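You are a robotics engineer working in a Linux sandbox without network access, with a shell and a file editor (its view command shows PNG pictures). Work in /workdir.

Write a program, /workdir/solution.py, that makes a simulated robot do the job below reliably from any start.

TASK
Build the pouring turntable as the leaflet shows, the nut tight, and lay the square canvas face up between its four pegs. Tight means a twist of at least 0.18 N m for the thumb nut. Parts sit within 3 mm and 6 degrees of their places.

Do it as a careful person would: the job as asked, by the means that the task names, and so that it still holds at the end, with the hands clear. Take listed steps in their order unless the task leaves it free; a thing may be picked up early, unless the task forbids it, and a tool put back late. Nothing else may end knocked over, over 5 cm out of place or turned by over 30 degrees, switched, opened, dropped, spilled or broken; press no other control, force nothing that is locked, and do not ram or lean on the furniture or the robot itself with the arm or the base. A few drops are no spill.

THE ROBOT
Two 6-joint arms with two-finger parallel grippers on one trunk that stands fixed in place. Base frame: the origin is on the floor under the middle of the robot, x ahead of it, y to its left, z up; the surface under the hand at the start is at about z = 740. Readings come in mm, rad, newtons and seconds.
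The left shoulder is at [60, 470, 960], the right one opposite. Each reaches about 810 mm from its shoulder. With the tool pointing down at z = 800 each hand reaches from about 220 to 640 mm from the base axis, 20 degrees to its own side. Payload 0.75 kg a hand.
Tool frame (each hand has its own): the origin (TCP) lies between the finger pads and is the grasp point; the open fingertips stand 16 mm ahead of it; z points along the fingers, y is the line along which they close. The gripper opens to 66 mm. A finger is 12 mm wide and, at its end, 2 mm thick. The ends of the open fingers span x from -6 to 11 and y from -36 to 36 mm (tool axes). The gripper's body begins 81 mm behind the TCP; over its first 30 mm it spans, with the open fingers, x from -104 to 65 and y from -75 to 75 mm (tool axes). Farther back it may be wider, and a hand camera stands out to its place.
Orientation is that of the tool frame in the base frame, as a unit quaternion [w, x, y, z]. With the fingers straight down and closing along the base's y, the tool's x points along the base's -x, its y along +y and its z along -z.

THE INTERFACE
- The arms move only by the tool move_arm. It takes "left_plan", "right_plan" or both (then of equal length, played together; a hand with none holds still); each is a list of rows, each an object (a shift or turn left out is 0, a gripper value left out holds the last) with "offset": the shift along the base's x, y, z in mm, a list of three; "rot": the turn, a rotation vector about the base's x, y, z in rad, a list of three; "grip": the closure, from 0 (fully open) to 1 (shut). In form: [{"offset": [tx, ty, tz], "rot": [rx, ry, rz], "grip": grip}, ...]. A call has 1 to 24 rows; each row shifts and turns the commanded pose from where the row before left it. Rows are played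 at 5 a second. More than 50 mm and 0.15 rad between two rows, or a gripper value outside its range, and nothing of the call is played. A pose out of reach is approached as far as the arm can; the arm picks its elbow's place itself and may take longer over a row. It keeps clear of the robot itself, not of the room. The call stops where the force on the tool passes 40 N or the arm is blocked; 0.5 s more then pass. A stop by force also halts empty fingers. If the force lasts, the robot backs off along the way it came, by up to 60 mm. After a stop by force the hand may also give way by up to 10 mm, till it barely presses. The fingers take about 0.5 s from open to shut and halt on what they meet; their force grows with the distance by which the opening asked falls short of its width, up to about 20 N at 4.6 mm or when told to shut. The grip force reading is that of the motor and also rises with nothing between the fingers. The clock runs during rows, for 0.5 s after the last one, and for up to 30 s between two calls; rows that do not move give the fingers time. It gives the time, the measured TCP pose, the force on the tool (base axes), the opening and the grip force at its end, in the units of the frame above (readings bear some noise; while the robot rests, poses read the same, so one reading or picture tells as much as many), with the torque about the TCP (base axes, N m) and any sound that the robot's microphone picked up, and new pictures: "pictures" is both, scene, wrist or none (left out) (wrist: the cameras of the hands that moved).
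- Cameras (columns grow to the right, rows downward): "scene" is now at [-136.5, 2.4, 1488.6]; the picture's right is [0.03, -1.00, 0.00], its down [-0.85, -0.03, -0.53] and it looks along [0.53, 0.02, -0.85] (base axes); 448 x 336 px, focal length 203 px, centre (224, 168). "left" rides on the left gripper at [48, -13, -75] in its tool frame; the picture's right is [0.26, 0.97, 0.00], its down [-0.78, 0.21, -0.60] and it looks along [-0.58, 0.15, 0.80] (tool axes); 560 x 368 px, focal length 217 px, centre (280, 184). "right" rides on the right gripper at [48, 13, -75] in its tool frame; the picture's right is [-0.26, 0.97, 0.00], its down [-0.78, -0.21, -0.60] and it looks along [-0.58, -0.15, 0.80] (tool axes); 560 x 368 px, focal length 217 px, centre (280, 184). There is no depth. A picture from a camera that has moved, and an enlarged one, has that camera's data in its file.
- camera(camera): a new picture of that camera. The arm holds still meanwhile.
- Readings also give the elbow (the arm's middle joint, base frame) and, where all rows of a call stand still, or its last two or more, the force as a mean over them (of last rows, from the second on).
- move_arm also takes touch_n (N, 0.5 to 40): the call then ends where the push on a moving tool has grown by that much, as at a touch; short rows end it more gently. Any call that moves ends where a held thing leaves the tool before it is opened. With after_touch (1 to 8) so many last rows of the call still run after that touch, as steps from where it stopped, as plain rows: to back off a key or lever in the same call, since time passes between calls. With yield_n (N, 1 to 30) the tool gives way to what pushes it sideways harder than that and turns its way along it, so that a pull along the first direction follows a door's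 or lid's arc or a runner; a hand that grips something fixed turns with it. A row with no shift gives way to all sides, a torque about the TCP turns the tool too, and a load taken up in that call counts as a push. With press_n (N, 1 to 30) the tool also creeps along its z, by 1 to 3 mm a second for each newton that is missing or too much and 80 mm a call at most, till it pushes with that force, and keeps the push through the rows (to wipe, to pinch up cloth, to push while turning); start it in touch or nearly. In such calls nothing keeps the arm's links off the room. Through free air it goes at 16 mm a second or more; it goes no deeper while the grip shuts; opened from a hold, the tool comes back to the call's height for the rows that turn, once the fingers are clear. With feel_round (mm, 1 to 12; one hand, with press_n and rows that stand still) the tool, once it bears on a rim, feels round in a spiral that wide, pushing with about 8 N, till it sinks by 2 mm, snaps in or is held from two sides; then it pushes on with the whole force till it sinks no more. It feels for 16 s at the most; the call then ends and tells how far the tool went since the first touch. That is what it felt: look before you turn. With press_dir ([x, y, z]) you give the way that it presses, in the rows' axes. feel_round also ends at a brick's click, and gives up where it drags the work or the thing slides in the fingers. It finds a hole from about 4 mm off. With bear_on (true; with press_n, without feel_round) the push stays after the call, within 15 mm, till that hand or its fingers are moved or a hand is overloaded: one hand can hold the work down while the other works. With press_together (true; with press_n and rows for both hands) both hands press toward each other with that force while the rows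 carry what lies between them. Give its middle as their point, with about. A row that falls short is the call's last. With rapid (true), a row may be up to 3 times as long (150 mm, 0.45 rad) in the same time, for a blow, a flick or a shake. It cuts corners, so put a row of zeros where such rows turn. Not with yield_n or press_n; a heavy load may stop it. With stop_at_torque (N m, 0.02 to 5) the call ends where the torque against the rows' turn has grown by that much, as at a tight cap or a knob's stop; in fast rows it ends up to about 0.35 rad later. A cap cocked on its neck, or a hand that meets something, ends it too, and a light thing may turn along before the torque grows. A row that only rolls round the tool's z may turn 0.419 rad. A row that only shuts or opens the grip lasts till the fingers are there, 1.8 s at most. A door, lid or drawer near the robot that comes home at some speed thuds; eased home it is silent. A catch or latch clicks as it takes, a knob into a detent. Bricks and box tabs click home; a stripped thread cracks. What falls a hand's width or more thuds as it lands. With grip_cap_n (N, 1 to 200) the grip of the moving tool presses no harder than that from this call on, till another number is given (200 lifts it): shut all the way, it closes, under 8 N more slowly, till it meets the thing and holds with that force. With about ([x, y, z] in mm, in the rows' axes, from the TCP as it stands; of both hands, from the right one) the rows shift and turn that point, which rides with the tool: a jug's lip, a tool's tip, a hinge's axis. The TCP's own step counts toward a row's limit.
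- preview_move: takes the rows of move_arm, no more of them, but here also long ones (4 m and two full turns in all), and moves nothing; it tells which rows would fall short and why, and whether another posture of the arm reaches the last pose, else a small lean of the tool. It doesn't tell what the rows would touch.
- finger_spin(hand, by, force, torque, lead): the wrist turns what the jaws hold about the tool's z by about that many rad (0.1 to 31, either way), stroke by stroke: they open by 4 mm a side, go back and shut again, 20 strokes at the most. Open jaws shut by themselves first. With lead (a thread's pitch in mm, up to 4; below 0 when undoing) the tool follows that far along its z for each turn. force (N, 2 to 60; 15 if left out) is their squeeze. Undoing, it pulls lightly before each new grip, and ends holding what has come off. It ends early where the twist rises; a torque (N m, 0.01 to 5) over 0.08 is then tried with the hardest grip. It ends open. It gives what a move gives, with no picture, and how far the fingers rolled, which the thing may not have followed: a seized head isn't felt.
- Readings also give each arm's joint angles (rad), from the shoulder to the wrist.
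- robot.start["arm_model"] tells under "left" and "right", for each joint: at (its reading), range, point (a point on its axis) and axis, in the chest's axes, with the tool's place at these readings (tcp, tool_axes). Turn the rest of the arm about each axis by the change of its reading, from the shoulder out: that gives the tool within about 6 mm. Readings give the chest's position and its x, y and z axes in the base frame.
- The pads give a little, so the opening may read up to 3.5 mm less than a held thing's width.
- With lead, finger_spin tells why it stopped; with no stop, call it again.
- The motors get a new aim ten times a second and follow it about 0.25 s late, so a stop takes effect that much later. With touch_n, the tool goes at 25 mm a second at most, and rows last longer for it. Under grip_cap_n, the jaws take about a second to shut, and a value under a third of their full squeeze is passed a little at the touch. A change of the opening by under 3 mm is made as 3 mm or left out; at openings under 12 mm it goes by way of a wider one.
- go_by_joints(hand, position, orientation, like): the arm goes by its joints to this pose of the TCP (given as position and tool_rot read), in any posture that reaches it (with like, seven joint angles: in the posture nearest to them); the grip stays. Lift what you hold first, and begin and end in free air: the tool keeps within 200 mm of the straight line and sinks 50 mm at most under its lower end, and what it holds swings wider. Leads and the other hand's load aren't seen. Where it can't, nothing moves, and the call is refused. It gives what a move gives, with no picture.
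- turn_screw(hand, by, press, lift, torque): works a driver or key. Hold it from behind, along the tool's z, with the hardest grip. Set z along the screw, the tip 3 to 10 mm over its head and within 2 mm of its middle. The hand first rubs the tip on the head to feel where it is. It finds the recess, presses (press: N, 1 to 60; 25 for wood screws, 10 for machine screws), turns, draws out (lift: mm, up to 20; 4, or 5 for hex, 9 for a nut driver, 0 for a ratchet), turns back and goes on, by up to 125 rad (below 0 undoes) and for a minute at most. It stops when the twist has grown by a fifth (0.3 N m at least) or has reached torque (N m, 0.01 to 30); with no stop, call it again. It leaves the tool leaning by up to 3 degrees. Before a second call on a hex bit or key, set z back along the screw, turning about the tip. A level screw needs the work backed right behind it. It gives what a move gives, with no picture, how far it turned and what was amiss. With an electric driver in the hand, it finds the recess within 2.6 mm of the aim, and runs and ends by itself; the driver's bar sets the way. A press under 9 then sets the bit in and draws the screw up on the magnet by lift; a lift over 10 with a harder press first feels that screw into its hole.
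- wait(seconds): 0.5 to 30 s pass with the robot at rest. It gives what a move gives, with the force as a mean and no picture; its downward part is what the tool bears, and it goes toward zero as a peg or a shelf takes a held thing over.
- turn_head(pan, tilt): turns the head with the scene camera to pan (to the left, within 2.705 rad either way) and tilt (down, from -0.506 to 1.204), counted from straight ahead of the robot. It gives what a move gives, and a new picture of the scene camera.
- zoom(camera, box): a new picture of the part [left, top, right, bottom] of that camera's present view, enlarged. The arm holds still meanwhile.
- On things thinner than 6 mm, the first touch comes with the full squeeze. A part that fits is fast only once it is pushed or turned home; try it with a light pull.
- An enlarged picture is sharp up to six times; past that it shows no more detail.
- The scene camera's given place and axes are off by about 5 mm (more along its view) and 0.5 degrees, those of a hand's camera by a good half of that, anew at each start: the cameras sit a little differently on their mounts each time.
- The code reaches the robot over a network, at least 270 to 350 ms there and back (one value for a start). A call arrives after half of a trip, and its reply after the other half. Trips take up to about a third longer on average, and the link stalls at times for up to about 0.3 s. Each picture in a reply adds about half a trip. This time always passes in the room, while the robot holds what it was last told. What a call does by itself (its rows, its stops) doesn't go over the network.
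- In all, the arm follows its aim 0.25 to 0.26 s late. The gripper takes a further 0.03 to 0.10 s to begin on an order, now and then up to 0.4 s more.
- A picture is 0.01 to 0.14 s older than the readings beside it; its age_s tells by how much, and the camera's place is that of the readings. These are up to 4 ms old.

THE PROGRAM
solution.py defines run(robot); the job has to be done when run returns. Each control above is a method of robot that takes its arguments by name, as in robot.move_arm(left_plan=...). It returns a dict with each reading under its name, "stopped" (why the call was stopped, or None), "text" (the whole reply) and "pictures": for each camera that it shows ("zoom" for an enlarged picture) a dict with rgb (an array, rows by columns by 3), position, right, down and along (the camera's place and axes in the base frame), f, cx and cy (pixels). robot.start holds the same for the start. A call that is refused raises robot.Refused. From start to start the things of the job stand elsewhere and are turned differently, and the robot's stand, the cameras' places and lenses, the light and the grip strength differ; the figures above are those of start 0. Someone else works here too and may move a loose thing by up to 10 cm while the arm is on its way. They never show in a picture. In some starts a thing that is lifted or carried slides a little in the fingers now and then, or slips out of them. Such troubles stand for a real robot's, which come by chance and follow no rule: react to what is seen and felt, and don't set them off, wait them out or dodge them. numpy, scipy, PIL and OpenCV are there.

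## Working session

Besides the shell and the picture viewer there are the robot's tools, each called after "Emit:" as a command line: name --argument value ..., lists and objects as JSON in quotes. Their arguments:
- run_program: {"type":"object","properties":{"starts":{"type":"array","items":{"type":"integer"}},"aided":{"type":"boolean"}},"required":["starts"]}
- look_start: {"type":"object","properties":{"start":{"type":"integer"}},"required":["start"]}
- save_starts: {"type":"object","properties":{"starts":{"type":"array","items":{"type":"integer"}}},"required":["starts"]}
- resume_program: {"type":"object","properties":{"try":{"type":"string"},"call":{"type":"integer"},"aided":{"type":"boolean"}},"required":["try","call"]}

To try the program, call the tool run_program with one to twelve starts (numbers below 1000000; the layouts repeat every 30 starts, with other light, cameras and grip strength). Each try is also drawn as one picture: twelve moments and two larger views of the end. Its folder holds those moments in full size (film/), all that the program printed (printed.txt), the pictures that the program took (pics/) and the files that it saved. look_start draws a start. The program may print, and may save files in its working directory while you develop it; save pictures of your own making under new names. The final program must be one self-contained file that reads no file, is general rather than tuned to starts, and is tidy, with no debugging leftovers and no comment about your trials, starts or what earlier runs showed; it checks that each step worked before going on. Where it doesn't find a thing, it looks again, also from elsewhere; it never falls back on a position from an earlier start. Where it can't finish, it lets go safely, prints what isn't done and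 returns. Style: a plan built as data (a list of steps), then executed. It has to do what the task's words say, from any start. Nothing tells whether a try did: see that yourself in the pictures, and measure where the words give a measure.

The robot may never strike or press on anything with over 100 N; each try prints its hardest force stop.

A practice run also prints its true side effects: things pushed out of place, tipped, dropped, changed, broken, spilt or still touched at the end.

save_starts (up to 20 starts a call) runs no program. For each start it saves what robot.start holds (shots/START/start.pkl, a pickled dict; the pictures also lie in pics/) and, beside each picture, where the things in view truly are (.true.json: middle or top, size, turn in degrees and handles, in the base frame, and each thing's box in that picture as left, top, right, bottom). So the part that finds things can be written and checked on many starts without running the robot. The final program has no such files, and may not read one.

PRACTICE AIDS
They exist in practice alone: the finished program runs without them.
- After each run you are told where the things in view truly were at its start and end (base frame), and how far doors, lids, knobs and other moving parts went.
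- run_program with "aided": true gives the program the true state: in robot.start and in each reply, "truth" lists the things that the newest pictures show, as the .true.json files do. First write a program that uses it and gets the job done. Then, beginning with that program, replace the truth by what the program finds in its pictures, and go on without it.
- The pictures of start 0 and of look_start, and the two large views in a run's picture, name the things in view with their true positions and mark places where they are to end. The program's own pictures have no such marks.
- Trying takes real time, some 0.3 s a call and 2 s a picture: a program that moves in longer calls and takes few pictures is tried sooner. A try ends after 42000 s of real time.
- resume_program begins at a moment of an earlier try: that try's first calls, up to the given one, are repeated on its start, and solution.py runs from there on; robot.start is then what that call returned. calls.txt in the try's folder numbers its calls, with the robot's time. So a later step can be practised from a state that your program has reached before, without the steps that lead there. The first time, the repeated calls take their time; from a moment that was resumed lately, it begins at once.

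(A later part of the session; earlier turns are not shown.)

```bash
cd /workdir && cat src/10_geometry.py src/20_arm.py src/30_shapes.py src/40_vision.py
```

```text
"""Builds the pouring turntable and lays the canvas between its pegs.

Lengths are in mm, angles in rad. A pose is a 4x4 matrix; a twist is (shift, turn).
One Kalman filter holds the arms' and cameras' calibration together with the poses of
all things; it is fed by fitting edge models of the things to the pictures.
"""
import contextlib
import itertools
import math
from dataclasses import dataclass, field, replace

import cv2
import numpy as np

TABLE = 740.0       # the height of the table
WALL = -635.0       # the hands keep to the left of this
SIDES = ("left", "right")
UP = np.array([0, 0, 1.0])


class Trouble(Exception):
    """A step did not work out."""


# ---------------------------------------------------------------- geometry

def rotation(vector):
    return cv2.Rodrigues(np.asarray(vector, float))[0]


def rotation_vector(R):
    w = np.array([R[2, 1] - R[1, 2], R[0, 2] - R[2, 0], R[1, 0] - R[0, 1]]) / 2
    sine, cosine = np.linalg.norm(w), (np.trace(R) - 1) / 2
    if sine < 1e-6:
        return w if cosine > 0 else cv2.Rodrigues(R.copy())[0].ravel()
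    return w / sine * math.atan2(sine, cosine)


def pose(R=None, t=(0, 0, 0)):
    T = np.eye(4)
    if R is not None:
        T[:3, :3] = R
    T[:3, 3] = t
    return T


def shift(x=0.0, y=0.0, z=0.0):
    return pose(t=(x, y, z))


def turn_x(a):
    c, s = math.cos(a), math.sin(a)
    return np.array([[1, 0, 0, 0], [0, c, -s, 0], [0, s, c, 0], [0, 0, 0, 1]])


def turn_y(a):
    c, s = math.cos(a), math.sin(a)
    return np.array([[c, 0, s, 0], [0, 1, 0, 0], [-s, 0, c, 0], [0, 0, 0, 1]])


def turn_z(a):
    c, s = math.cos(a), math.sin(a)
    return np.array([[c, -s, 0, 0], [s, c, 0, 0], [0, 0, 1, 0], [0, 0, 0, 1]])


def inverse(T):
    return pose(T[:3, :3].T, -T[:3, :3].T @ T[:3, 3])


def from_twist(x):
    return pose(rotation(x[3:]), x[:3])


def to_twist(T):
    return np.r_[T[:3, 3], rotation_vector(T[:3, :3])]


def step_between(A, B):
    """The shift and the turn, in base axes, that take pose A to pose B."""
    return np.r_[B[:3, 3] - A[:3, 3], rotation_vector(B[:3, :3] @ A[:3, :3].T)]


def stepped(T, step):
    return pose(rotation(step[3:]) @ T[:3, :3], T[:3, 3] + step[:3])


def adjoint(T):
    """Maps a twist in the frame T to the same motion in the frame that T is given in."""
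    R, (x, y, z) = T[:3, :3], T[:3, 3]
    A = np.zeros((6, 6))
    A[:3, :3] = A[3:, 3:] = R
    A[:3, 3:] = np.array([[0, -z, y], [z, 0, -x], [-y, x, 0]]) @ R
    return A


def apply(T, points):
    return np.asarray(points, float) @ T[:3, :3].T + T[:3, 3]


def from_quaternion(q):
    w, x, y, z = np.asarray(q, float) / np.linalg.norm(q)
    return np.array([[1 - 2 * (y * y + z * z), 2 * (x * y - w * z), 2 * (x * z + w * y)],
                     [2 * (x * y + w * z), 1 - 2 * (x * x + z * z), 2 * (y * z - w * x)],
                     [2 * (x * z - w * y), 2 * (y * z + w * x), 1 - 2 * (x * x + y * y)]])


def heading(T):
    return math.atan2(T[1, 0], T[0, 0])


def tilt(T):
    return math.acos(max(-1.0, min(1.0, T[2, 2])))


def wrap(angle, period=2 * math.pi):
    return (angle + period / 2) % period - period / 2


def backed_off(T, distance=55):
    """A pose of the tool, drawn back on the level against the way that it points."""
    return pose(t=-distance * T[:3, 2] * (1, 1, 0) / math.hypot(*T[:2, 2])) @ T


def apart(a, b):
    """Distance between two points or poses, seen from above."""
    a, b = (p[:2, 3] if np.ndim(p) == 2 else np.asarray(p[:2]) for p in (a, b))
    return float(np.linalg.norm(a - b))


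# ---------------------------------------------------------------- arms

class Kinematics:
    """One arm as the robot's own model has it."""

    JOINTS = [0, 1, 3, 4, 5, 6]
    AXES = [2, 1, 1, 2, 1, 2]
    CRANK, UPPER, FOREARM, HAND = 59.55, 300.0, 299.9, 199.8

    def __init__(self, start, side):
        model = start["arm_model"][side]
        self.shoulder = np.array(model["point"][1]) + start["chest position"]
        self.signs = np.array([-1, 1, 1, -1, 1, -1]) if side == "left" else np.ones(6)
        self.low, self.high = np.array(model["range"])[self.JOINTS].T

    def frames(self, q):
        """The frame of each joint, and last that of the tool."""
        turret = pose(t=self.shoulder) @ turn_z(q[0])
        upper = turret @ turn_y(q[1])
        elbow = upper @ shift(self.CRANK, 0, self.UPPER) @ turn_y(q[2])
        forearm = elbow @ shift(z=self.FOREARM) @ turn_z(q[3])
        wrist = forearm @ turn_y(q[4])
        flange = wrist @ turn_z(q[5])
        return [turret, upper, elbow, forearm, wrist, flange, flange @ shift(z=self.HAND)]

    def tool(self, q):
        return self.frames(q)[-1]

    def jacobian(self, q, origin=(0, 0, 0)):
        frames = np.array(self.frames(q)[:6])
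        axes = frames[np.arange(6), :3, self.AXES]
        return np.vstack([np.cross(frames[:, :3, 3] - origin, axes).T, axes.T])

    def solve(self, T):
        """Joint angles for a tool pose, with the elbow up and the wrist not flipped; None if too far."""
        x, y, z = T[:3, 3] - self.HAND * T[:3, 2] - self.shoulder
        upper, crank = math.hypot(self.CRANK, self.UPPER), math.atan2(self.CRANK, self.UPPER)
        cosine = (x * x + y * y + z * z - upper ** 2 - self.FOREARM ** 2) / (2 * upper * self.FOREARM)
        if abs(cosine) > 1:
            return None
        bend = math.acos(cosine)
        q0, q2 = math.atan2(y, x), bend + crank
        q1 = (math.atan2(math.hypot(x, y), z) - crank
              - math.atan2(self.FOREARM * math.sin(bend), upper + self.FOREARM * cosine))
        M = (turn_z(q0) @ turn_y(q1 + q2)).T @ T
        return np.array([q0, q1, q2, math.atan2(M[1, 2], M[0, 2]), tilt(M), math.atan2(M[2, 1], -M[2, 0])])

    def margin(self, q):
        """How far the joints stay from their ends, and the elbow and the wrist from being straight."""
        return min((q - self.low).min(), (self.high - q).min(), q[2] - 0.4, q[4] - 0.2)

    def refine(self, q, T):
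        """The coarse joint readings, sharpened by the tool's pose."""
        weights = np.array([20, 20, 20, 1500, 1500, 1500.0])
        here = self.tool(q)
        J = self.jacobian(q, here[:3, 3]) * weights[:, None]
        return q + np.linalg.solve(J.T @ J + 1000.0 ** 2 * np.eye(6), J.T @ (step_between(here, T) * weights))


class Arm:
    """Drives one arm in its joints, allowing for how far each soft joint trails its command."""

    GIVE = np.array([6.3, 6.3, 6.3, 15, 15, 15]) * 1e-3                             # rad per N m
    BAND = np.array([[-3, -16, -7, 0, 0, 0], [3, 7, 4.5, 0, 0, 0]]) * 1e-3          # the lead that overcomes friction
    SAG, SAG_AT = 5.4, (0, 0, -126)     # the weight that the motors leave to the joints' springs, and where on the tool

    def __init__(self, robot, side):
        self.robot, self.side = robot, side
        self.kinematics = Kinematics(robot.start, side)
        self.read(robot.start)

    def read(self, reply):
        get = lambda name: reply[f"{self.side}_{name}"]
        joints = np.array(get("joint angles"))[Kinematics.JOINTS] * self.kinematics.signs
        self.q = self.kinematics.refine(joints, pose(from_quaternion(get("tool_rot")), get("position")))
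        self.gap = get("finger_gap")
        self.force, self.torque = np.array(get("force")), np.array(get("torque"))
        wrist = self.kinematics.frames(self.q)[4][:3, 3]
        self.lead = -self.GIVE * (self.kinematics.jacobian(self.q, wrist).T @ np.r_[self.force / 1000, self.torque])

    @property
    def twist(self):
        """The torque with which the last joint turns the tool clockwise, with that joint's friction."""
        return -self.torque @ self.kinematics.tool(self.q)[:3, 2]

    def lead_for(self, q, force, at):
        """The lead with which the arm pushes with this force at a point of the tool."""
        J = self.kinematics.jacobian(q, apply(self.kinematics.tool(q), at))
        return self.GIVE * (np.asarray(force) / 1000 @ J[:3])

    def command(self, q):
        """The pose to command for these joint angles."""
        return self.kinematics.tool(q + self.lead_for(q, (0, 0, self.SAG), self.SAG_AT))

    def rows(self, path, speed):
        """Rows through the joint angles in path, each of speed mm at most."""
        rows = []
        for a, b in itertools.pairwise(path):
            count, excess = 0, max(np.abs(b - a).max() / 0.1, 1)
            while excess >= 1:
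                count = math.ceil(max(count, 1) * excess)
                steps = np.array([step_between(*pair)
                                  for pair in itertools.pairwise(map(self.command, np.linspace(a, b, count + 1)))])
                excess = (np.linalg.norm(steps.reshape(-1, 2, 3), axis=2) / (speed, 0.12)).max() - 0.15
            rows += [{"offset": step[:3].tolist(), "rot": step[3:].tolist()} for step in steps]
        return rows

    def play(self, rows, **options):
        """Plays rows; gives the reason if they were stopped."""
        for first in range(0, len(rows), 24):
            reply = self.robot.move_arm(**{f"{self.side}_plan": rows[first:first + 24]}, **options)
            self.read(reply)
            if reply["stopped"]:
                return reply["stopped"]
        return None

    def drive(self, path, speed=35.0, **options):
        """Goes through the joint angles in path."""
        before, lead = self.q, np.clip(self.lead, *self.BAND)
        aims = [before + self.lead]
        for q in path:
            lead = np.where(np.abs(q - before) > 0.0015, np.where(q < before, *self.BAND), lead)
            aims.append(q + lead)
            before = q
        return self.play(self.rows(aims, speed), **options)

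    def relax(self):
        """Takes the commanded pose back till the arm pushes on nothing."""
        for _ in range(3):
            self.play(self.rows([self.q + 0.65 * self.lead, self.q], 15.0))
            if np.abs(self.lead[:3]).max() < 0.006:
                break

# ---------------------------------------------------------------- shapes

@dataclass
class Circle:
    radius: float
    z: float
    x: float = 0.0

    @property
    def length(self):
        return 2 * math.pi * self.radius

    def sample(self, s, eye):
        c, n = np.cos(2 * np.pi * s), np.sin(2 * np.pi * s)
        return np.c_[self.x + self.radius * c, self.radius * n, 0 * s + self.z], np.c_[-n, c, 0 * s]


@dataclass
class Line:
    a: tuple
    b: tuple

    @property
    def length(self):
        return math.dist(self.a, self.b)

    def sample(self, s, eye):
        along = np.subtract(self.b, self.a)
        return self.a + np.outer(s, along), np.tile(along / self.length, (len(s), 1))


@dataclass
class Cylinder:
    """An upright cylinder; as an edge, its two flanks."""
    radius: float
    low: float
    high: float

    @property
    def length(self):
        return 2 * (self.high - self.low)

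    def sample(self, s, eye):
        half = math.acos(min(1.0, self.radius / max(math.hypot(eye[0], eye[1]), 1e-6)))
        angle = math.atan2(eye[1], eye[0]) + half * (-1.0) ** np.arange(len(s))
        points = np.c_[self.radius * np.cos(angle), self.radius * np.sin(angle),
                       self.low + s * (self.high - self.low)]
        return points, np.tile([0, 0, 1.0], (len(s), 1))

    def hides(self, points, rays, grow):
        with np.errstate(all="ignore"):
            a, b = ((z - points[:, 2]) / rays[:, 2] for z in (self.low - grow, self.high + grow))
            rr, rp = (rays[:, :2] ** 2).sum(1), (rays[:, :2] * points[:, :2]).sum(1)
            root = np.sqrt(rp ** 2 - rr * ((points[:, :2] ** 2).sum(1) - (self.radius + grow) ** 2))
            enter = np.maximum(np.minimum(a, b), (-rp - root) / rr)
            leave = np.minimum(np.maximum(a, b), (-rp + root) / rr)
            return np.maximum(enter, 0) < np.minimum(leave, 1)

    def distance(self, points):
        out = np.c_[np.hypot(points[:, 0], points[:, 1]) - self.radius,
                    np.maximum(self.low - points[:, 2], points[:, 2] - self.high)]
        return np.linalg.norm(np.maximum(out, 0), axis=1) + np.minimum(out.max(1), 0)


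class Convex:
    """The points p with normal . p <= offset for each of its faces."""

    def __init__(self, faces):
        faces = np.array(faces, float)
        faces /= np.linalg.norm(faces[:, :3], axis=1)[:, None]
        self.normals, self.offsets = faces[:, :3], faces[:, 3]

    def hides(self, points, rays, grow):
        rate = rays @ self.normals.T
        rate[np.abs(rate) < 1e-9] = 1e-9
        cross = (self.offsets + grow - points @ self.normals.T) / rate
        return np.where(rate < 0, cross, 0).max(1).clip(0) < np.where(rate > 0, cross, 1).min(1).clip(None, 1)

    def distance(self, points):
        return (points @ self.normals.T - self.offsets).max(1)


def box(x0, x1, y0, y1, z0, z1):
    return Convex([(-1, 0, 0, -x0), (1, 0, 0, x1), (0, -1, 0, -y0), (0, 1, 0, y1),
                   (0, 0, -1, -z0), (0, 0, 1, z1)])


def rectangle(x0, x1, y0, y1, z):
    corners = [(x0, y0, z), (x1, y0, z), (x1, y1, z), (x0, y1, z), (x0, y0, z)]
    return [Line(a, b) for a, b in itertools.pairwise(corners)]


@dataclass
class Shape:
    """A thing in its own frame, whose origin lies in the middle of its underside."""
    edges: list
    solids: list
    colour: str = ""
    face: tuple = ()        # the face that shows the colour: half length, half width, height
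    inner: float = 0.0      # within this radius that face shows something else
    period: float = 0.0     # the turn after which it looks the same; 0 for a round thing
    height: float = 0.0
    rests: tuple = ()       # the tilts at which it may lie when it has fallen
    reverse: str = ""       # the shape that it has the look of when it is upside down

    @property
    def radius(self):
        return math.hypot(*self.face[:2]) if self.period else self.face[0]

    @property
    def middle(self):
        """The height of the middle of the body that has the face."""
        return (self.face[2] + (0 if self.period else self.solids[0].low)) / 2

    def covers(self, x, y, grow=0.0):
        """Which places lie on the face, widened by grow."""
        if self.period:
            return (np.abs(x) <= self.face[0] + grow) & (np.abs(y) <= self.face[1] + grow)
        return np.hypot(x, y) <= self.face[0] + grow


def slab(half_length, half_width, height, colour, period=math.pi):
    extent = (-half_length, half_length, -half_width, half_width)
    return Shape(rectangle(*extent, height), [box(*extent, 0, height)], colour,
                 (half_length, half_width, height), period=period, height=height)


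def ring(radius, height, bore, colour, **more):
    return Shape([Circle(radius, height), Circle(bore, height)], [Cylinder(radius, 0, height)], colour,
                 (radius, radius, height), bore, height=height, **more)


HOLE_REACH = 82.0       # from the middle of a cross arm to its end holes
END_HOLES = [Circle(4.3, 14, x) for x in (-HOLE_REACH, HOLE_REACH)]
ARM_RESTS = (0.07, 0.18, 0.32, math.pi)

SHAPES = {
    "foot": Shape([Circle(70, 10), Circle(70, 0), Circle(12, 24), Circle(12, 30), Cylinder(12, 24, 30),
                   Cylinder(5, 30, 60.5), Circle(5, 60.5), Circle(3.5, 62)],
                  [Cylinder(70, 0, 10), Cylinder(50, 10, 14.5), Cylinder(30, 14.5, 19.5), Cylinder(12, 19.5, 30),
                   Cylinder(5, 30, 60.5), Cylinder(3.5, 60.5, 62)], "dark", (70, 70, 20), 14, height=62),
    "bearing": ring(17.5, 11, 5.3, "grey", rests=(0.5, 1.0)),
    "hub": Shape([Circle(24, 28), Circle(24, 0), Cylinder(24, 0, 28), Cylinder(4, 28, 50), Circle(3, 51)],
                 [Cylinder(24, 0, 28), Cylinder(4, 28, 50)], "dark", (24, 24, 28), 6, height=51,
                 rests=(1.57, 2.3)),
    "stud": Shape([Cylinder(4, 28, 50), Circle(3, 51)], [Cylinder(4, 28, 50), Cylinder(3, 50, 51)],
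                  face=(5, 5, 51), height=51),
    "blue arm": Shape(rectangle(-100, -15.6, -15, 15, 14) + rectangle(15.6, 100, -15, 15, 14) + END_HOLES
                      + [Circle(4.5, 6.7)] + [Line((-100, y, 0), (100, y, 0)) for y in (-15, 15)]
                      + [Line((-15.6, y, 6.7), (15.6, y, 6.7)) for y in (-15, 15)],
                      [box(-100, -15.6, -15, 15, 0, 14), box(15.6, 100, -15, 15, 0, 14),
                       box(-16, 16, -15, 15, 0, 6.7)], "blue", (100, 15, 14), 6, math.pi, 14, ARM_RESTS, "pink arm"),
    "pink arm": Shape(rectangle(-100, 100, -15, 15, 14) + END_HOLES + [Circle(4.5, 14)],
                      [box(-100, 100, -15, 15, 0, 14)], "pink", (100, 15, 14), 6, math.pi, 14, ARM_RESTS, "blue arm"),
    "washer": ring(12, 2, 4.3, "grey", rests=(0.55,)),
    "nut": ring(13.8, 11, 4.25, "brass", rests=(0.5, 1.0), reverse="nut"),
    "peg": Shape([Circle(14, 24), Circle(14, 12), Cylinder(14, 12, 24), Cylinder(6, 24, 34), Circle(6, 34),
                  Circle(6, 24), Circle(2, 38), Cylinder(4, 1, 12), Circle(3.5, 0)],
                 [Cylinder(14, 12, 24), Cylinder(6, 24, 34), Cylinder(4, 0, 12), Cylinder(2, 34, 38)],
                 "yellow", (14, 14, 24), height=38, rests=(0.45, 0.84, 1.57, 2.24)),
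    "canvas": Shape(rectangle(-75, 75, -75, 75, 17) + rectangle(-75, 75, -75, 75, 0)
                    + [Line((x, y, 0), (x, y, 17)) for x in (-75, 75) for y in (-75, 75)],
                    [box(-75, 75, -75, 75, 0, 17)], "white", (75, 75, 17), 0, math.pi / 2, 17),
    "stand": slab(30, 65, 40, "wood"),
    "peg block": slab(105, 20, 16, "wood"),
    "washer board": slab(55, 28, 8, "wood"),
    "rib": slab(4, 21, 8, "wood"),
    "leaflet": Shape([Line((0, -210, 4), (0, 210, 4))] + [Line((0, y, 4), (143, y, 264)) for y in (-210, 210)],
                     [Convex([(-260, 0, 143, 143 * 4), (1, 0, 0, 195), (0, -1, 0, 210), (0, 1, 0, 210),
                              (0, 0, 1, 266)])], "grey", (30, 210, 4), period=2 * math.pi, height=266),
    "spinning hand": Shape([], [Cylinder(35, 85, 145), Cylinder(62, 145, 180), Cylinder(82, 180, 198),
                                Cylinder(110, 198, 400)], face=(110, 110, 0), height=400),
    "deck": Shape([], [box(-400, 178, -700, 700, 0, 96)], face=(2000, 2000, 0)),
}


def gripper_shape(gap):
    """A gripper in the tool's frame, with the edges of its fingertips."""
    edges = []
    solids = [box(-33, 33, -75, 75, -115, -81), box(38, 63, -25, 25, -100, -86),
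              box(-104, -45, -26, 26, -165, -98), box(-40, 40, -40, 40, -235, -115)]
    for s in (-1, 1):
        y = gap / 2
        inner, outer = np.array([-2.5, s * y, 16]), np.array([7.2, s * (y + 1.5), 16])
        edges += [Line(inner, (7.2, s * y, 16)),
                  Line(inner, inner + 25 * np.array([-0.34, s * 0.095, -1])),
                  Line(outer, outer + 25 * np.array([0.2, s * 0.435, -1]))]
        solids.append(Convex([(0, 0, 1, 16), (0, 0, -1, 80), (0, -s, 0, -y),
                              (0, s, 0.435, y + 1.5 + 0.435 * 16),
                              (-1, 0, 0.34, 2.5 + 0.34 * 16), (1, 0, 0.2, 7.2 + 0.2 * 16)]))
        solids.append(box(0, 30, *sorted((s * (y + 10), s * (y + 45))), -81, -49))
    return Shape(edges, solids, face=(110, 110, 0), height=235)


def lattice(*ranges):
    """Points on the surface of a box that is given as (from, to, count) for each axis."""
    points = np.stack(np.meshgrid(*(np.linspace(*r) for r in ranges)), -1).reshape(-1, 3)
    return points[((points == points.min(0)) | (points == points.max(0))).any(1)]


def finger_points(gap):
    sections = []
    for back, s in itertools.product((0, 4, 9, 15, 22, 30, 39, 49, 60, 72, 85), (-1, 1)):
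        wide = min(back, 64)
        sections.append(lattice((-2.7 - 0.34 * wide, 7.4 + 0.2 * wide + 8 * (back > 60), 4),
                                (s * gap / 2, s * (gap / 2 + 2 + 0.435 * wide), 2 if back < 20 else 3),
                                (16 - back, 16 - back, 1)))
    return np.vstack(sections)


def body_points(side):
    """The gripper's rail, its two cameras and the wrist, in the tool's frame."""
    y = -13 if side == "left" else 13
    return np.vstack([lattice((-33, 33, 5), (-75, 75, 11), (-115, -81, 3)),
                      lattice((38, 63, 3), (y - 12, y + 12, 3), (-92, -66, 3)),
                      lattice((-104, -45, 5), (-26, 26, 4), (-165, -98, 4)),
                      lattice((-40, 40, 4), (-40, 40, 4), (-235, -115, 6))])


def shape_points(shape):
    """Points all over a thing's edges."""
    counts = [max(4, int(edge.length / 9)) for edge in shape.edges]
    points = np.vstack([edge.sample((np.arange(n) + 0.5) / n, (1e3, 0, 0))[0]
                        for edge, n in zip(shape.edges, counts)])
    top = points[points[:, 2] == shape.face[2]]
    return np.vstack([points, top * [1, 1, 0]]) if len(shape.solids) == 1 else points


def lying(shape, angle):
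    """The pose of a thing that lies tipped by this angle, with its body over the origin."""
    rise = shape.face[0] * math.sin(angle) + (shape.face[2] - shape.middle) * abs(math.cos(angle))
    return shift(z=rise) @ turn_y(angle) @ shift(z=-shape.middle)


# ---------------------------------------------------------------- pictures

def camera_pose(picture):
    u, _, v = np.linalg.svd(np.array([picture["right"], picture["down"], picture["along"]], float).T)
    return pose(u @ v, picture["position"])


METALS = ("grey", "brass")     # they mirror, so their colour may fail


def shows_colour(rgb, colour, strict):
    """Which of these colours, scaled so that the table is (140, 95, 65), belong to a class."""
    r, g, b = np.moveaxis(np.log(np.maximum(rgb, 2)), -1, 0)
    red, warm, light = r - g, g - b, np.log(np.maximum(rgb.mean(-1), 2) / 100)
    wide = 0.17 if strict else 0.23
    neutral, golden = (np.abs(red - 0.05) < wide) & (np.abs(warm) < wide), warm - red > 0.45
    bright = light - 2.5 * (red - 0.35)
    return {"dark": lambda: (neutral | (light < -1)) & (light < (-0.25 if strict else 0.5)),
            "grey": lambda: neutral & (light > (-0.3 if strict else -1.0)),
            "white": lambda: neutral & (light > (0.3 if strict else 0.0)),
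            "blue": lambda: red + warm < -0.4,
            "pink": lambda: red - warm > 0.5,
            "yellow": lambda: golden & (warm > np.where(bright > 0, 0.95, 2.05)) if strict else golden,
            "brass": lambda: golden & (bright < 0.1) if strict else warm - red > 0.2,
            "table": lambda: (np.abs(red - 0.39) < wide) & (np.abs(warm - 0.38) < wide),
            "wood": lambda: (warm - red > (0.12 if strict else 0.06)) & (red > 0.1)}[colour]()


class View:
    """A picture together with the frame of the camera that took it."""

    def __init__(self, picture, camera):
        self.camera, self.rgb = camera, np.asarray(picture["rgb"], np.float32)
        self.focal, self.centre = picture["f"], np.array([picture["cx"], picture["cy"]]) - 0.5
        self.size = np.array(self.rgb.shape[1::-1])
        self.smooth = cv2.GaussianBlur(self.rgb, (0, 0), 0.8)
        self.cache, self.gains = {}, np.ones(3)

    def project(self, points):
        """Pixels of points that are given in the camera's frame."""
        return self.centre + self.focal * points[:, :2] / np.maximum(points[:, 2:], 1.0)

    def shows(self, points, border=4):
        pixels = self.project(points)
        return (points[:, 2] > 20) & (pixels > border).all(1) & (pixels < self.size - 1 - border).all(1)

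    def is_near(self, T):
        return np.linalg.norm(T[:3, 3] - self.camera.pose[:3, 3]) < 215

    def colours(self, points):
        """The colours at points of the base frame, which must be in the picture."""
        x, y = np.rint(self.project(apply(inverse(self.camera.pose), points))).astype(int).T
        return self.smooth[y, x] * self.gains

    def yellow_spots(self, near):
        """The middles of the yellow patches of a peg's size on the table round this pose."""
        x, y = np.mgrid[-150:150, -150:150] + near[:2, 3, None, None]
        points = np.c_[x.ravel(), y.ravel(), np.full(x.size, TABLE + 14)]
        yellow = self.shows(apply(inverse(self.camera.pose), points))
        yellow[yellow] = shows_colour(self.colours(points[yellow]), "yellow", True)
        _, _, stats, middles = cv2.connectedComponentsWithStats(yellow.reshape(x.shape).astype(np.uint8))
        return [middle[::-1] + (x[0, 0], y[0, 0]) for middle, area in zip(middles, stats[:, 4]) if 250 < area < 2500]

    def table_front(self):
        """How far ahead the table begins."""
        x, y = np.mgrid[190:320:2, -400:401:50]
        bare = shows_colour(self.colours(np.c_[x.ravel(), y.ravel(), np.full(x.size, TABLE)]), "table", False)
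        return x[(bare.reshape(x.shape).mean(1) > 0.4).argmax(), 0]

    def slopes(self, blur):
        if blur not in self.cache:
            image = cv2.GaussianBlur(self.rgb, (0, 0), blur) * blur / 8
            gx, gy = cv2.Sobel(image, -1, 1, 0), cv2.Sobel(image, -1, 0, 1)
            self.cache[blur] = np.dstack([(gx * gx).sum(2), (gx * gy).sum(2), (gy * gy).sum(2)])
        return self.cache[blur]

    def edge_support(self, pixels, normals, blur):
        """How well each set of pixels lies on edges that run across the normals."""
        x, y = np.moveaxis(np.clip(np.rint(pixels), 0, self.size - 1).astype(int), -1, 0)
        g = self.slopes(blur)[y, x]
        across = (g * np.c_[normals[:, 0] ** 2, 2 * normals.prod(1), normals[:, 1] ** 2]).sum(-1)
        along = g[..., 0] + g[..., 2] - across
        strength = np.maximum(np.sqrt(np.abs(across)) - np.sqrt(np.abs(along)), 0)
        return (strength / (strength + 6)).mean(-1)

    def nearest_edges(self, pixels, normals, spread):
        """The distance along each normal to the likeliest edge, and its weight."""
        steps = np.arange(-int(3 * spread + 3), int(3 * spread + 3) + 0.1, 0.5)
        tangents = np.c_[normals[:, 1], -normals[:, 0]]
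        profile = 0
        for aside in (-1.5, 0, 1.5):
            at = ((pixels + aside * tangents)[:, None] + steps[:, None] * normals[:, None]).astype(np.float32)
            profile = profile + cv2.remap(self.smooth, at[..., 0], at[..., 1], cv2.INTER_LINEAR,
                                          borderMode=cv2.BORDER_REPLICATE) / 3
        slope = np.linalg.norm(profile[:, 2:] - profile[:, :-2], axis=2)
        a, b, c = slope[:, :-2], slope[:, 1:-1], slope[:, 2:]
        peak = (b >= a) & (b > c) & (b > 2)
        distance = steps[2:-2] + 0.25 * (a - c) / np.minimum(a - 2 * b + c, -1e-6) * peak
        weight = peak * b / (b + 6) * np.exp(-0.5 * (distance / spread) ** 2)
        best = np.arange(len(pixels)), weight.argmax(1)
        return distance[best], weight[best]
```

```bash
cd /workdir && cat src/50_world.py
```

```text
# ---------------------------------------------------------------- the estimate of the world

class Frame:
    """A pose, known up to a twist in its own axes, that rides on a parent frame."""

    def __init__(self, world, parent, local, spread):
        self.world, self.parent, self.local = world, parent, local
        self.slots = world.add(self, spread)

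    @property
    def pose(self):
        return self.local if self.parent is None else self.parent.pose @ self.local

    def jacobian(self):
        """How the frame moves, as a twist in the base frame, with each entry of the filter."""
        J = np.zeros((6, len(self.world.covariance))) if self.parent is None else self.parent.jacobian()
        J[:, self.slots] += adjoint(self.pose)
        return J

    def correct(self, change):
        self.local = self.local @ from_twist(change)


class Flange:
    """Where an arm truly ends: its base is shifted and its joints read off by fixed amounts."""

    def __init__(self, world, arm):
        self.world, self.arm, self.local = world, arm, np.zeros(9)
        self.slots = world.add(self, [5, 5, 5, 0.012, 0.015, 0.025, 0.045, 0.045, 0.05])
        self.key = self.known = None

    def state(self):
        key = (self.arm.q.tobytes(), self.local.tobytes())
        if key != self.key:
            q, base = self.arm.q + self.local[3:], self.local[:3]
            self.key = key
            self.known = pose(t=base) @ self.arm.kinematics.tool(q), self.arm.kinematics.jacobian(q, -base)
        return self.known

    @property
    def pose(self):
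        return self.state()[0]

    def jacobian(self):
        J = np.zeros((6, len(self.world.covariance)))
        J[:, self.slots] = np.c_[np.eye(6)[:, :3], self.state()[1]]
        return J

    def correct(self, change):
        self.local = self.local + change


class Thing(Frame):
    def __init__(self, world, name, shape, parent=None):
        super().__init__(world, parent, np.eye(4), np.zeros(6))
        self.name, self.shape, self.known = name, shape, parent is not None
        self.makes_way = parent is not None     # true of a gripper that is not busy

    @property
    def root(self):
        """The lowest of the things that this one is mounted on."""
        return self.parent.root if isinstance(self.parent, Thing) else self


@dataclass
class Match:
    """How a thing's model fits a picture."""
    score: float = 0.0
    seen: float = 0.0       # the share of its edges that is in view
    surprise: float = 0.0   # how far it is from where it was expected, in standard deviations
    good: bool = False
    pose: np.ndarray = None

    def __bool__(self):
        return bool(self.good)


class World:
    """The Kalman filter over all frames."""

    def __init__(self):
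        self.frames, self.things, self.covariance = [], [], np.zeros((0, 0))

    def add(self, frame, spread):
        old = len(self.covariance)
        self.covariance = np.pad(self.covariance, (0, len(spread)))
        self.covariance[old:, old:] = np.diag(np.square(spread))
        self.frames.append(frame)
        if isinstance(frame, Thing):
            self.things.append(frame)
        return slice(old, old + len(spread))

    def loosen(self, frame, spread, axes=None):
        """Adds doubt about a frame; axes is the pose, in that frame, in which spread is meant."""
        A = np.eye(len(spread)) if axes is None else adjoint(axes)
        self.covariance[frame.slots, frame.slots] += A @ np.diag(np.square(spread)) @ A.T

    def put(self, thing, parent, local, spread, axes=None):
        """Gives a thing a new place, forgetting the old one."""
        thing.parent, thing.local, thing.known = parent, local, True
        self.covariance[thing.slots] = self.covariance[:, thing.slots] = 0
        self.loosen(thing, spread, axes)

    def hand_over(self, thing, parent):
        """Lets a thing ride on another frame from where it is."""
        T, J = thing.pose, thing.jacobian()
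        F = np.eye(len(self.covariance))
        F[thing.slots] = adjoint(inverse(T)) @ (J if parent is None else J - parent.jacobian())
        self.covariance = F @ self.covariance @ F.T
        thing.parent, thing.local = parent, T if parent is None else inverse(parent.pose) @ T

    def pin(self, thing, axis, value, spread):
        """Takes in that one coordinate of a thing on its parent is known."""
        column = self.covariance[:, thing.slots.start + axis]
        gain = column / (column[thing.slots.start + axis] + spread ** 2)
        self.covariance = self.covariance - np.outer(gain, column)
        self.restore(self.snapshot(), gain * (value - thing.local[axis, 3]))

    def fade(self, frame, spread, keep):
        """Lets a frame's estimate fade toward none, with that spread."""
        frame.local = from_twist(keep * to_twist(frame.local))
        self.covariance[frame.slots] *= keep
        self.covariance[:, frame.slots] *= keep
        self.loosen(frame, np.array(spread) * math.sqrt(1 - keep ** 2))

    def snapshot(self):
        return [frame.local for frame in self.frames]

    def restore(self, snapshot, change=None):
        for frame, local in zip(self.frames, snapshot):
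            frame.local = local
            if change is not None:
                frame.correct(change[frame.slots])

    @staticmethod
    def relative(thing, other):
        """How the thing moves against another frame, in its own axes, with each entry of the filter."""
        return adjoint(inverse(thing.pose)) @ (thing.jacobian() - other.jacobian())

    def in_sight(self, view, points, skip=()):
        """Which points of the base frame are in the picture and not behind something."""
        camera = view.camera.pose
        visible = view.shows(apply(inverse(camera), points))
        for other in self.things:
            if other in skip or not other.known or not visible.any():
                continue
            back = inverse(other.pose)
            near, eye = apply(back, points[visible]), apply(back, camera[:3, 3])
            rays = eye - near
            share = np.clip(-(near * rays).sum(1) / (rays * rays).sum(1), 0, 1)
            if np.linalg.norm(near + share[:, None] * rays, axis=1).min() > other.shape.radius + other.shape.height:
                continue
            grow = 1.0 if other.name == "gripper" else -0.12
            visible[visible] = ~np.any([solid.hides(near, rays, grow) for solid in other.shape.solids], 0)
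        return visible

    def outline(self, view, thing):
        """Points and tangents of the thing's edges that should be seen, and their share of all."""
        shape, flip = thing.shape, np.eye(4)
        if shape.reverse and apply(inverse(thing.pose), view.camera.pose[:3, 3])[2] < 0:
            shape, flip = SHAPES[shape.reverse], shift(z=shape.height) @ turn_x(math.pi)
        eye = apply(inverse(thing.pose @ flip), view.camera.pose[:3, 3])
        density = view.focal / max(np.linalg.norm(eye), 30) / 4
        counts = [int(np.clip(edge.length * density, 4, 70)) for edge in shape.edges]
        samples = [edge.sample((np.arange(n) + 0.5) / n, eye) for edge, n in zip(shape.edges, counts)]
        points, tangents = (np.vstack(part) for part in zip(*samples))
        if thing.name == "gripper":
            facing = np.ones(len(points), bool)
        else:
            facing = ~np.any([solid.hides(points, eye - points, -0.12) for solid in shape.solids], 0)
        lengths = np.repeat([edge.length / n for edge, n in zip(shape.edges, counts)], counts)[facing]
        points, tangents = apply(flip, points[facing]), tangents[facing] @ flip[:3, :3].T
        visible = self.in_sight(view, apply(thing.pose, points), skip=[thing])
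        return points[visible], tangents[visible], lengths[visible].sum() / (lengths.sum() + 1e-9)

    @staticmethod
    def linearise(view, M, points, tangents):
        """Pixels and normals of edge points, and how the pixels move with a twist of the thing."""
        at = apply(M, points)
        lens = np.zeros((len(at), 2, 3))
        lens[:, 0, 0] = lens[:, 1, 1] = 1
        lens[:, :, 2] = -at[:, :2] / at[:, 2:]
        lens = lens * (view.focal / at[:, 2])[:, None, None] @ M[:3, :3]
        along = np.einsum("nij,nj->ni", lens, tangents)
        normals = np.c_[-along[:, 1], along[:, 0]] / (np.linalg.norm(along, axis=1)[:, None] + 1e-9)
        motion = np.concatenate([lens, np.cross(points[:, None], lens)], axis=2)
        return view.project(at), normals, motion, np.einsum("ni,nij->nj", normals, motion)

    @staticmethod
    def sweep(view, pixels, normals, motion, rows, doubt):
        """Searches the likely twists on a grid; gives the best and the grid's step in pixels."""
        values, vectors = np.linalg.eigh(doubt)
        root = vectors * np.sqrt(np.maximum(values, 0))
        _, spreads, ways = np.linalg.svd(rows @ root / math.sqrt(len(rows)), full_matrices=False)
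        spreads, ways = spreads[:6], ways[:6]
        if spreads[0] < 1.5:
            return None, 0.0
        step = 1.5
        while np.prod(2 * np.floor(3.2 * spreads / step) + 1) > 6000:
            step *= 1.25
        ranges = [np.arange(-n, n + 1) * step / max(s, 1e-9)
                  for s, n in zip(spreads, np.floor(3.2 * spreads / step))]
        grid = np.stack(np.meshgrid(*ranges), -1).reshape(-1, len(ranges))
        grid = grid[np.linalg.norm(grid, axis=1) < 3.6]
        twists = grid @ ways @ root.T
        some = np.linspace(0, len(pixels) - 1, min(len(pixels), 200)).astype(int)
        moved = pixels[some] + np.einsum("nij,kj->kni", motion[some], twists)
        support = view.edge_support(moved, normals[some], min(6, max(1, round(step * 0.6))))
        return twists[(support - 0.006 * (grid ** 2).sum(1)).argmax()], step

    def align(self, view, things):
        """Finds roughly how a camera stands, from all these things at once."""
        for _ in range(3):
            parts = []
            for thing in things:
                points, tangents, _ = self.outline(view, thing)
                if len(points) >= 8:
                    M, H = inverse(view.camera.pose) @ thing.pose, self.relative(thing, view.camera)
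                    pixels, normals, motion, rows = self.linearise(view, M, points, tangents)
                    parts.append((pixels, normals, motion @ H, rows @ H))
            if len(parts) < 3:
                return
            pixels, normals, motion, rows = map(np.concatenate, zip(*parts))
            P = self.covariance
            if ((rows @ P) * rows).sum(1).mean() < 4 ** 2:
                return
            change, step = self.sweep(view, pixels, normals, motion, rows, P)
            information = rows.T @ rows / len(rows) / (0.7 * step) ** 2
            self.restore(self.snapshot(), change)
            P = np.linalg.solve(np.eye(len(P)) + P @ information, P)
            self.covariance = (P + P.T) / 2

    def fit(self, view, thing, search=None, commit=True):
        """Fits the thing's edges to a picture and, if they fit, learns from it.

        search is the spread of the search in the thing's axes, if not that of the filter.
        """
        points, tangents, seen = self.outline(view, thing)
        if len(points) < 12 or (thing.parent is None and seen < (0.08 if search is None else 0.15)):
            return Match()
        eye = apply(inverse(thing.pose), view.camera.pose[:3, 3])
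        pixel = np.linalg.norm(eye) / view.focal
        size = min(thing.shape.radius, 40)
        slack = np.diag([0.05 ** 2 + (0.15 * pixel) ** 2] * 3 + [(0.1 / size) ** 2 + (0.3 * pixel / size) ** 2] * 3)
        slack[:3, :3] += np.outer(eye, eye) * ((0.02 ** 2 + (0.15 * pixel) ** 2) / size ** 2)
        slack += np.diag(np.square(view.camera.SLACK))
        before, P = self.snapshot(), self.covariance
        change, own = np.zeros(len(P)), np.zeros(6)
        H = self.relative(thing, view.camera)
        doubt = H @ P @ H.T + slack if search is None else np.diag(np.square(search))
        spreads, sweeps = [2.5, 1.8, 1.3, 1.0, 1.0], 3
        while spreads:
            M = inverse(view.camera.pose) @ thing.pose @ from_twist(own)
            pixels, normals, motion, rows = self.linearise(view, M, points, tangents)
            twist, step = self.sweep(view, pixels, normals, motion, rows, doubt) if sweeps else (None, 0)
            if twist is not None:
                information = rows.T @ rows / len(rows) / (0.4 * step) ** 2
                pull = information @ twist
                doubt = doubt @ np.linalg.inv(np.eye(6) + information / 4 @ doubt)
                sweeps -= 1
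            else:
                sweeps, spread = 0, spreads.pop(0)
                distance, weight = view.nearest_edges(pixels, normals, spread)
                information = rows.T @ (rows * weight[:, None]) / spread ** 2
                pull = rows.T @ (weight * distance) / spread ** 2
            H = self.relative(thing, view.camera)
            prior = H @ P @ H.T + slack
            gain = np.linalg.inv(np.eye(6) + information @ prior)
            push = gain @ (pull + information @ (H @ change + own))
            change, own = P @ H.T @ push, slack @ push
            self.restore(before, change)
            if sweeps or len(spreads) == 3:
                points, tangents, _ = self.outline(view, thing)
                if len(points) < 12:
                    self.restore(before)
                    return Match(seen=seen)
        match = Match(float(weight.mean()), seen, math.sqrt(max(push @ prior @ push, 0)), pose=thing.pose)
        any_colour = thing.shape.colour in METALS and (search is None or match.score > 0.72)
        match.good = (match.score > 0.33 and match.surprise < 6
                      and (any_colour or self.has_colour(view, thing, search is not None)))
        if match.good and commit:
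            P = P - P @ H.T @ gain @ information @ H @ P
            self.covariance = (P + P.T) / 2
        else:
            self.restore(before)
        return match

    def has_colour(self, view, thing, sought):
        """Whether a thing shows its colour. One that is merely followed passes if its face is out of sight."""
        shape = thing.shape
        if not shape.colour or thing.name == "leaflet":
            return True
        x, y = np.mgrid[-1:1:11j, -1:1:11j].reshape(2, -1) * np.array(shape.face[:2])[:, None]
        on_face = shape.covers(x, y, -1.5) & (np.hypot(x, y) > shape.inner + 1)
        points = apply(thing.pose, np.c_[x, y, 0 * x + shape.face[2]][on_face])
        seen = self.in_sight(view, points)
        if sought and seen.sum() < 6:
            seen = self.in_sight(view, points, [thing])
        if seen.sum() < 6:
            return not sought
        return shows_colour(view.colours(points[seen]), shape.colour, False).mean() > 0.4

    def notch_evidence(self, view, arm, T):
        """How much better the middle of a cross arm at this pose fits a notch than a plain face."""
        face = T if tilt(T) < math.pi / 2 else T @ shift(z=14) @ turn_x(math.pi)
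        edges = [Line((-13, y, 0), (13, y, 0)) for y in (-15, 15)] + [Circle(4.5, 0)]
        points, tangents = map(np.vstack, zip(*(edge.sample(np.arange(12) / 12, None) for edge in edges)))
        supports = []
        for level in (face @ shift(z=6.7), face @ shift(z=14)):
            pixels, normals, *_ = self.linearise(view, inverse(view.camera.pose) @ level, points, tangents)
            supports.append(view.nearest_edges(pixels, normals, 1.2)[1])
        return np.mean((supports[0] - supports[1]) * self.in_sight(view, apply(face @ shift(z=10), points), [arm]))

    def balance(self, view):
        """Sets a picture's colour gains by the bare table; False if too little of it is seen."""
        camera = view.camera.pose
        pixels = np.mgrid[0.05:0.95:24j, 0.05:0.95:16j].reshape(2, -1).T * view.size
        rays = np.c_[(pixels - view.centre) / view.focal, np.ones(len(pixels))] @ camera[:3, :3].T
        rays = rays[rays[:, 2] < -0.1]
        points = camera[:3, 3] + rays * ((TABLE + 0.5 - camera[2, 3]) / rays[:, 2:])
        points = points[(np.abs(points[:, 0] - 410) < 210) & (np.abs(points[:, 1]) < 480)]
        points = points[self.in_sight(view, points)]
        if len(points) < 30:
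            return False
        view.gains = np.ones(3)
        view.gains = np.array([140, 95, 65]) / np.maximum(np.median(view.colours(points), 0), 5)
        return True

    def candidates(self, view, thing, level, support):
        """Places at which a thing that stands on that level might be, by its colour, best first."""
        shape = thing.shape
        cell = 1.5 if shape.radius < 30 else 3.0
        x, y = np.mgrid[150:798:cell, -552:552:cell]
        points = np.stack([x, y, np.full(x.shape, level + shape.face[2] + 0.5)], -1)
        eye, stride = view.camera.pose[:3, 3], round(6 / cell)
        some = points[stride // 2::stride, stride // 2::stride]
        rays = some.reshape(-1, 3) - eye
        ground = [other for other in self.things if other.shape.colour == "wood"
                  or support and other.root is support.root and other.shape.colour != shape.colour]
        valid = self.in_sight(view, eye + rays * (TABLE - eye[2]) / rays[:, 2:], skip=ground + [thing])
        valid &= view.focal > 0.42 * np.linalg.norm(rays, axis=1)
        valid = np.kron(valid.reshape(some.shape[:2]), np.ones((stride, stride), bool)).ravel()
        points = points.reshape(-1, 3)
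        valid[valid] = view.shows(apply(inverse(view.camera.pose), points[valid]))
        if valid.sum() < 50:
            return []
        hit = np.zeros(x.size, np.float32)
        hit[valid] = shows_colour(view.colours(points[valid]), shape.colour, True)
        if hit.sum() * cell ** 2 < 0.5 * shape.face[0] * shape.face[1]:
            return []
        hit, valid = hit.reshape(x.shape), valid.reshape(x.shape).astype(np.float32)
        rim = min(20, 0.3 * shape.radius + 3)
        half = int((shape.radius + 2 * rim) / cell)
        u, v = np.mgrid[-half:half + 1, -half:half + 1] * cell
        best, yaws = np.full(x.shape, -1.0), np.zeros(x.shape)
        angles = np.arange(0, shape.period, 8 / shape.radius) if shape.period else [0.0]
        for yaw in np.arange(-0.5, 0.5, 0.03) if thing.name == "leaflet" else angles:
            a, b = u * math.cos(yaw) + v * math.sin(yaw), v * math.cos(yaw) - u * math.sin(yaw)
            inside = shape.covers(a, b) & (np.hypot(a, b) >= shape.inner)
            around = shape.covers(a, b, rim + 2) & ~shape.covers(a, b, 2)
            if thing.name == "leaflet":
                inside, around = inside & (a > 0), (inside & (a < -3)) | (around & (a > 0) & (a < shape.face[0]))
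            (sum_in, seen_in), (sum_out, seen_out) = (
                [cv2.filter2D(image, -1, (mask / mask.sum()).astype(np.float32), borderType=cv2.BORDER_CONSTANT)
                 for image in (hit, valid)] for mask in (inside, around))
            score = sum_in / (seen_in + 0.03) - 0.8 * sum_out / (seen_out + 0.03)
            score = np.where(seen_in > 0.45, score, -1)
            yaws[score > best] = yaw
            best = np.maximum(best, score)
        found = []
        while len(found) < 4 and best.max() > 0.3:
            at = np.unravel_index(best.argmax(), best.shape)
            found.append(shift(x[at], y[at], level) @ turn_z(yaws[at]))
            best[np.hypot(x - x[at], y - y[at]) < shape.radius] = -1
        return found
```

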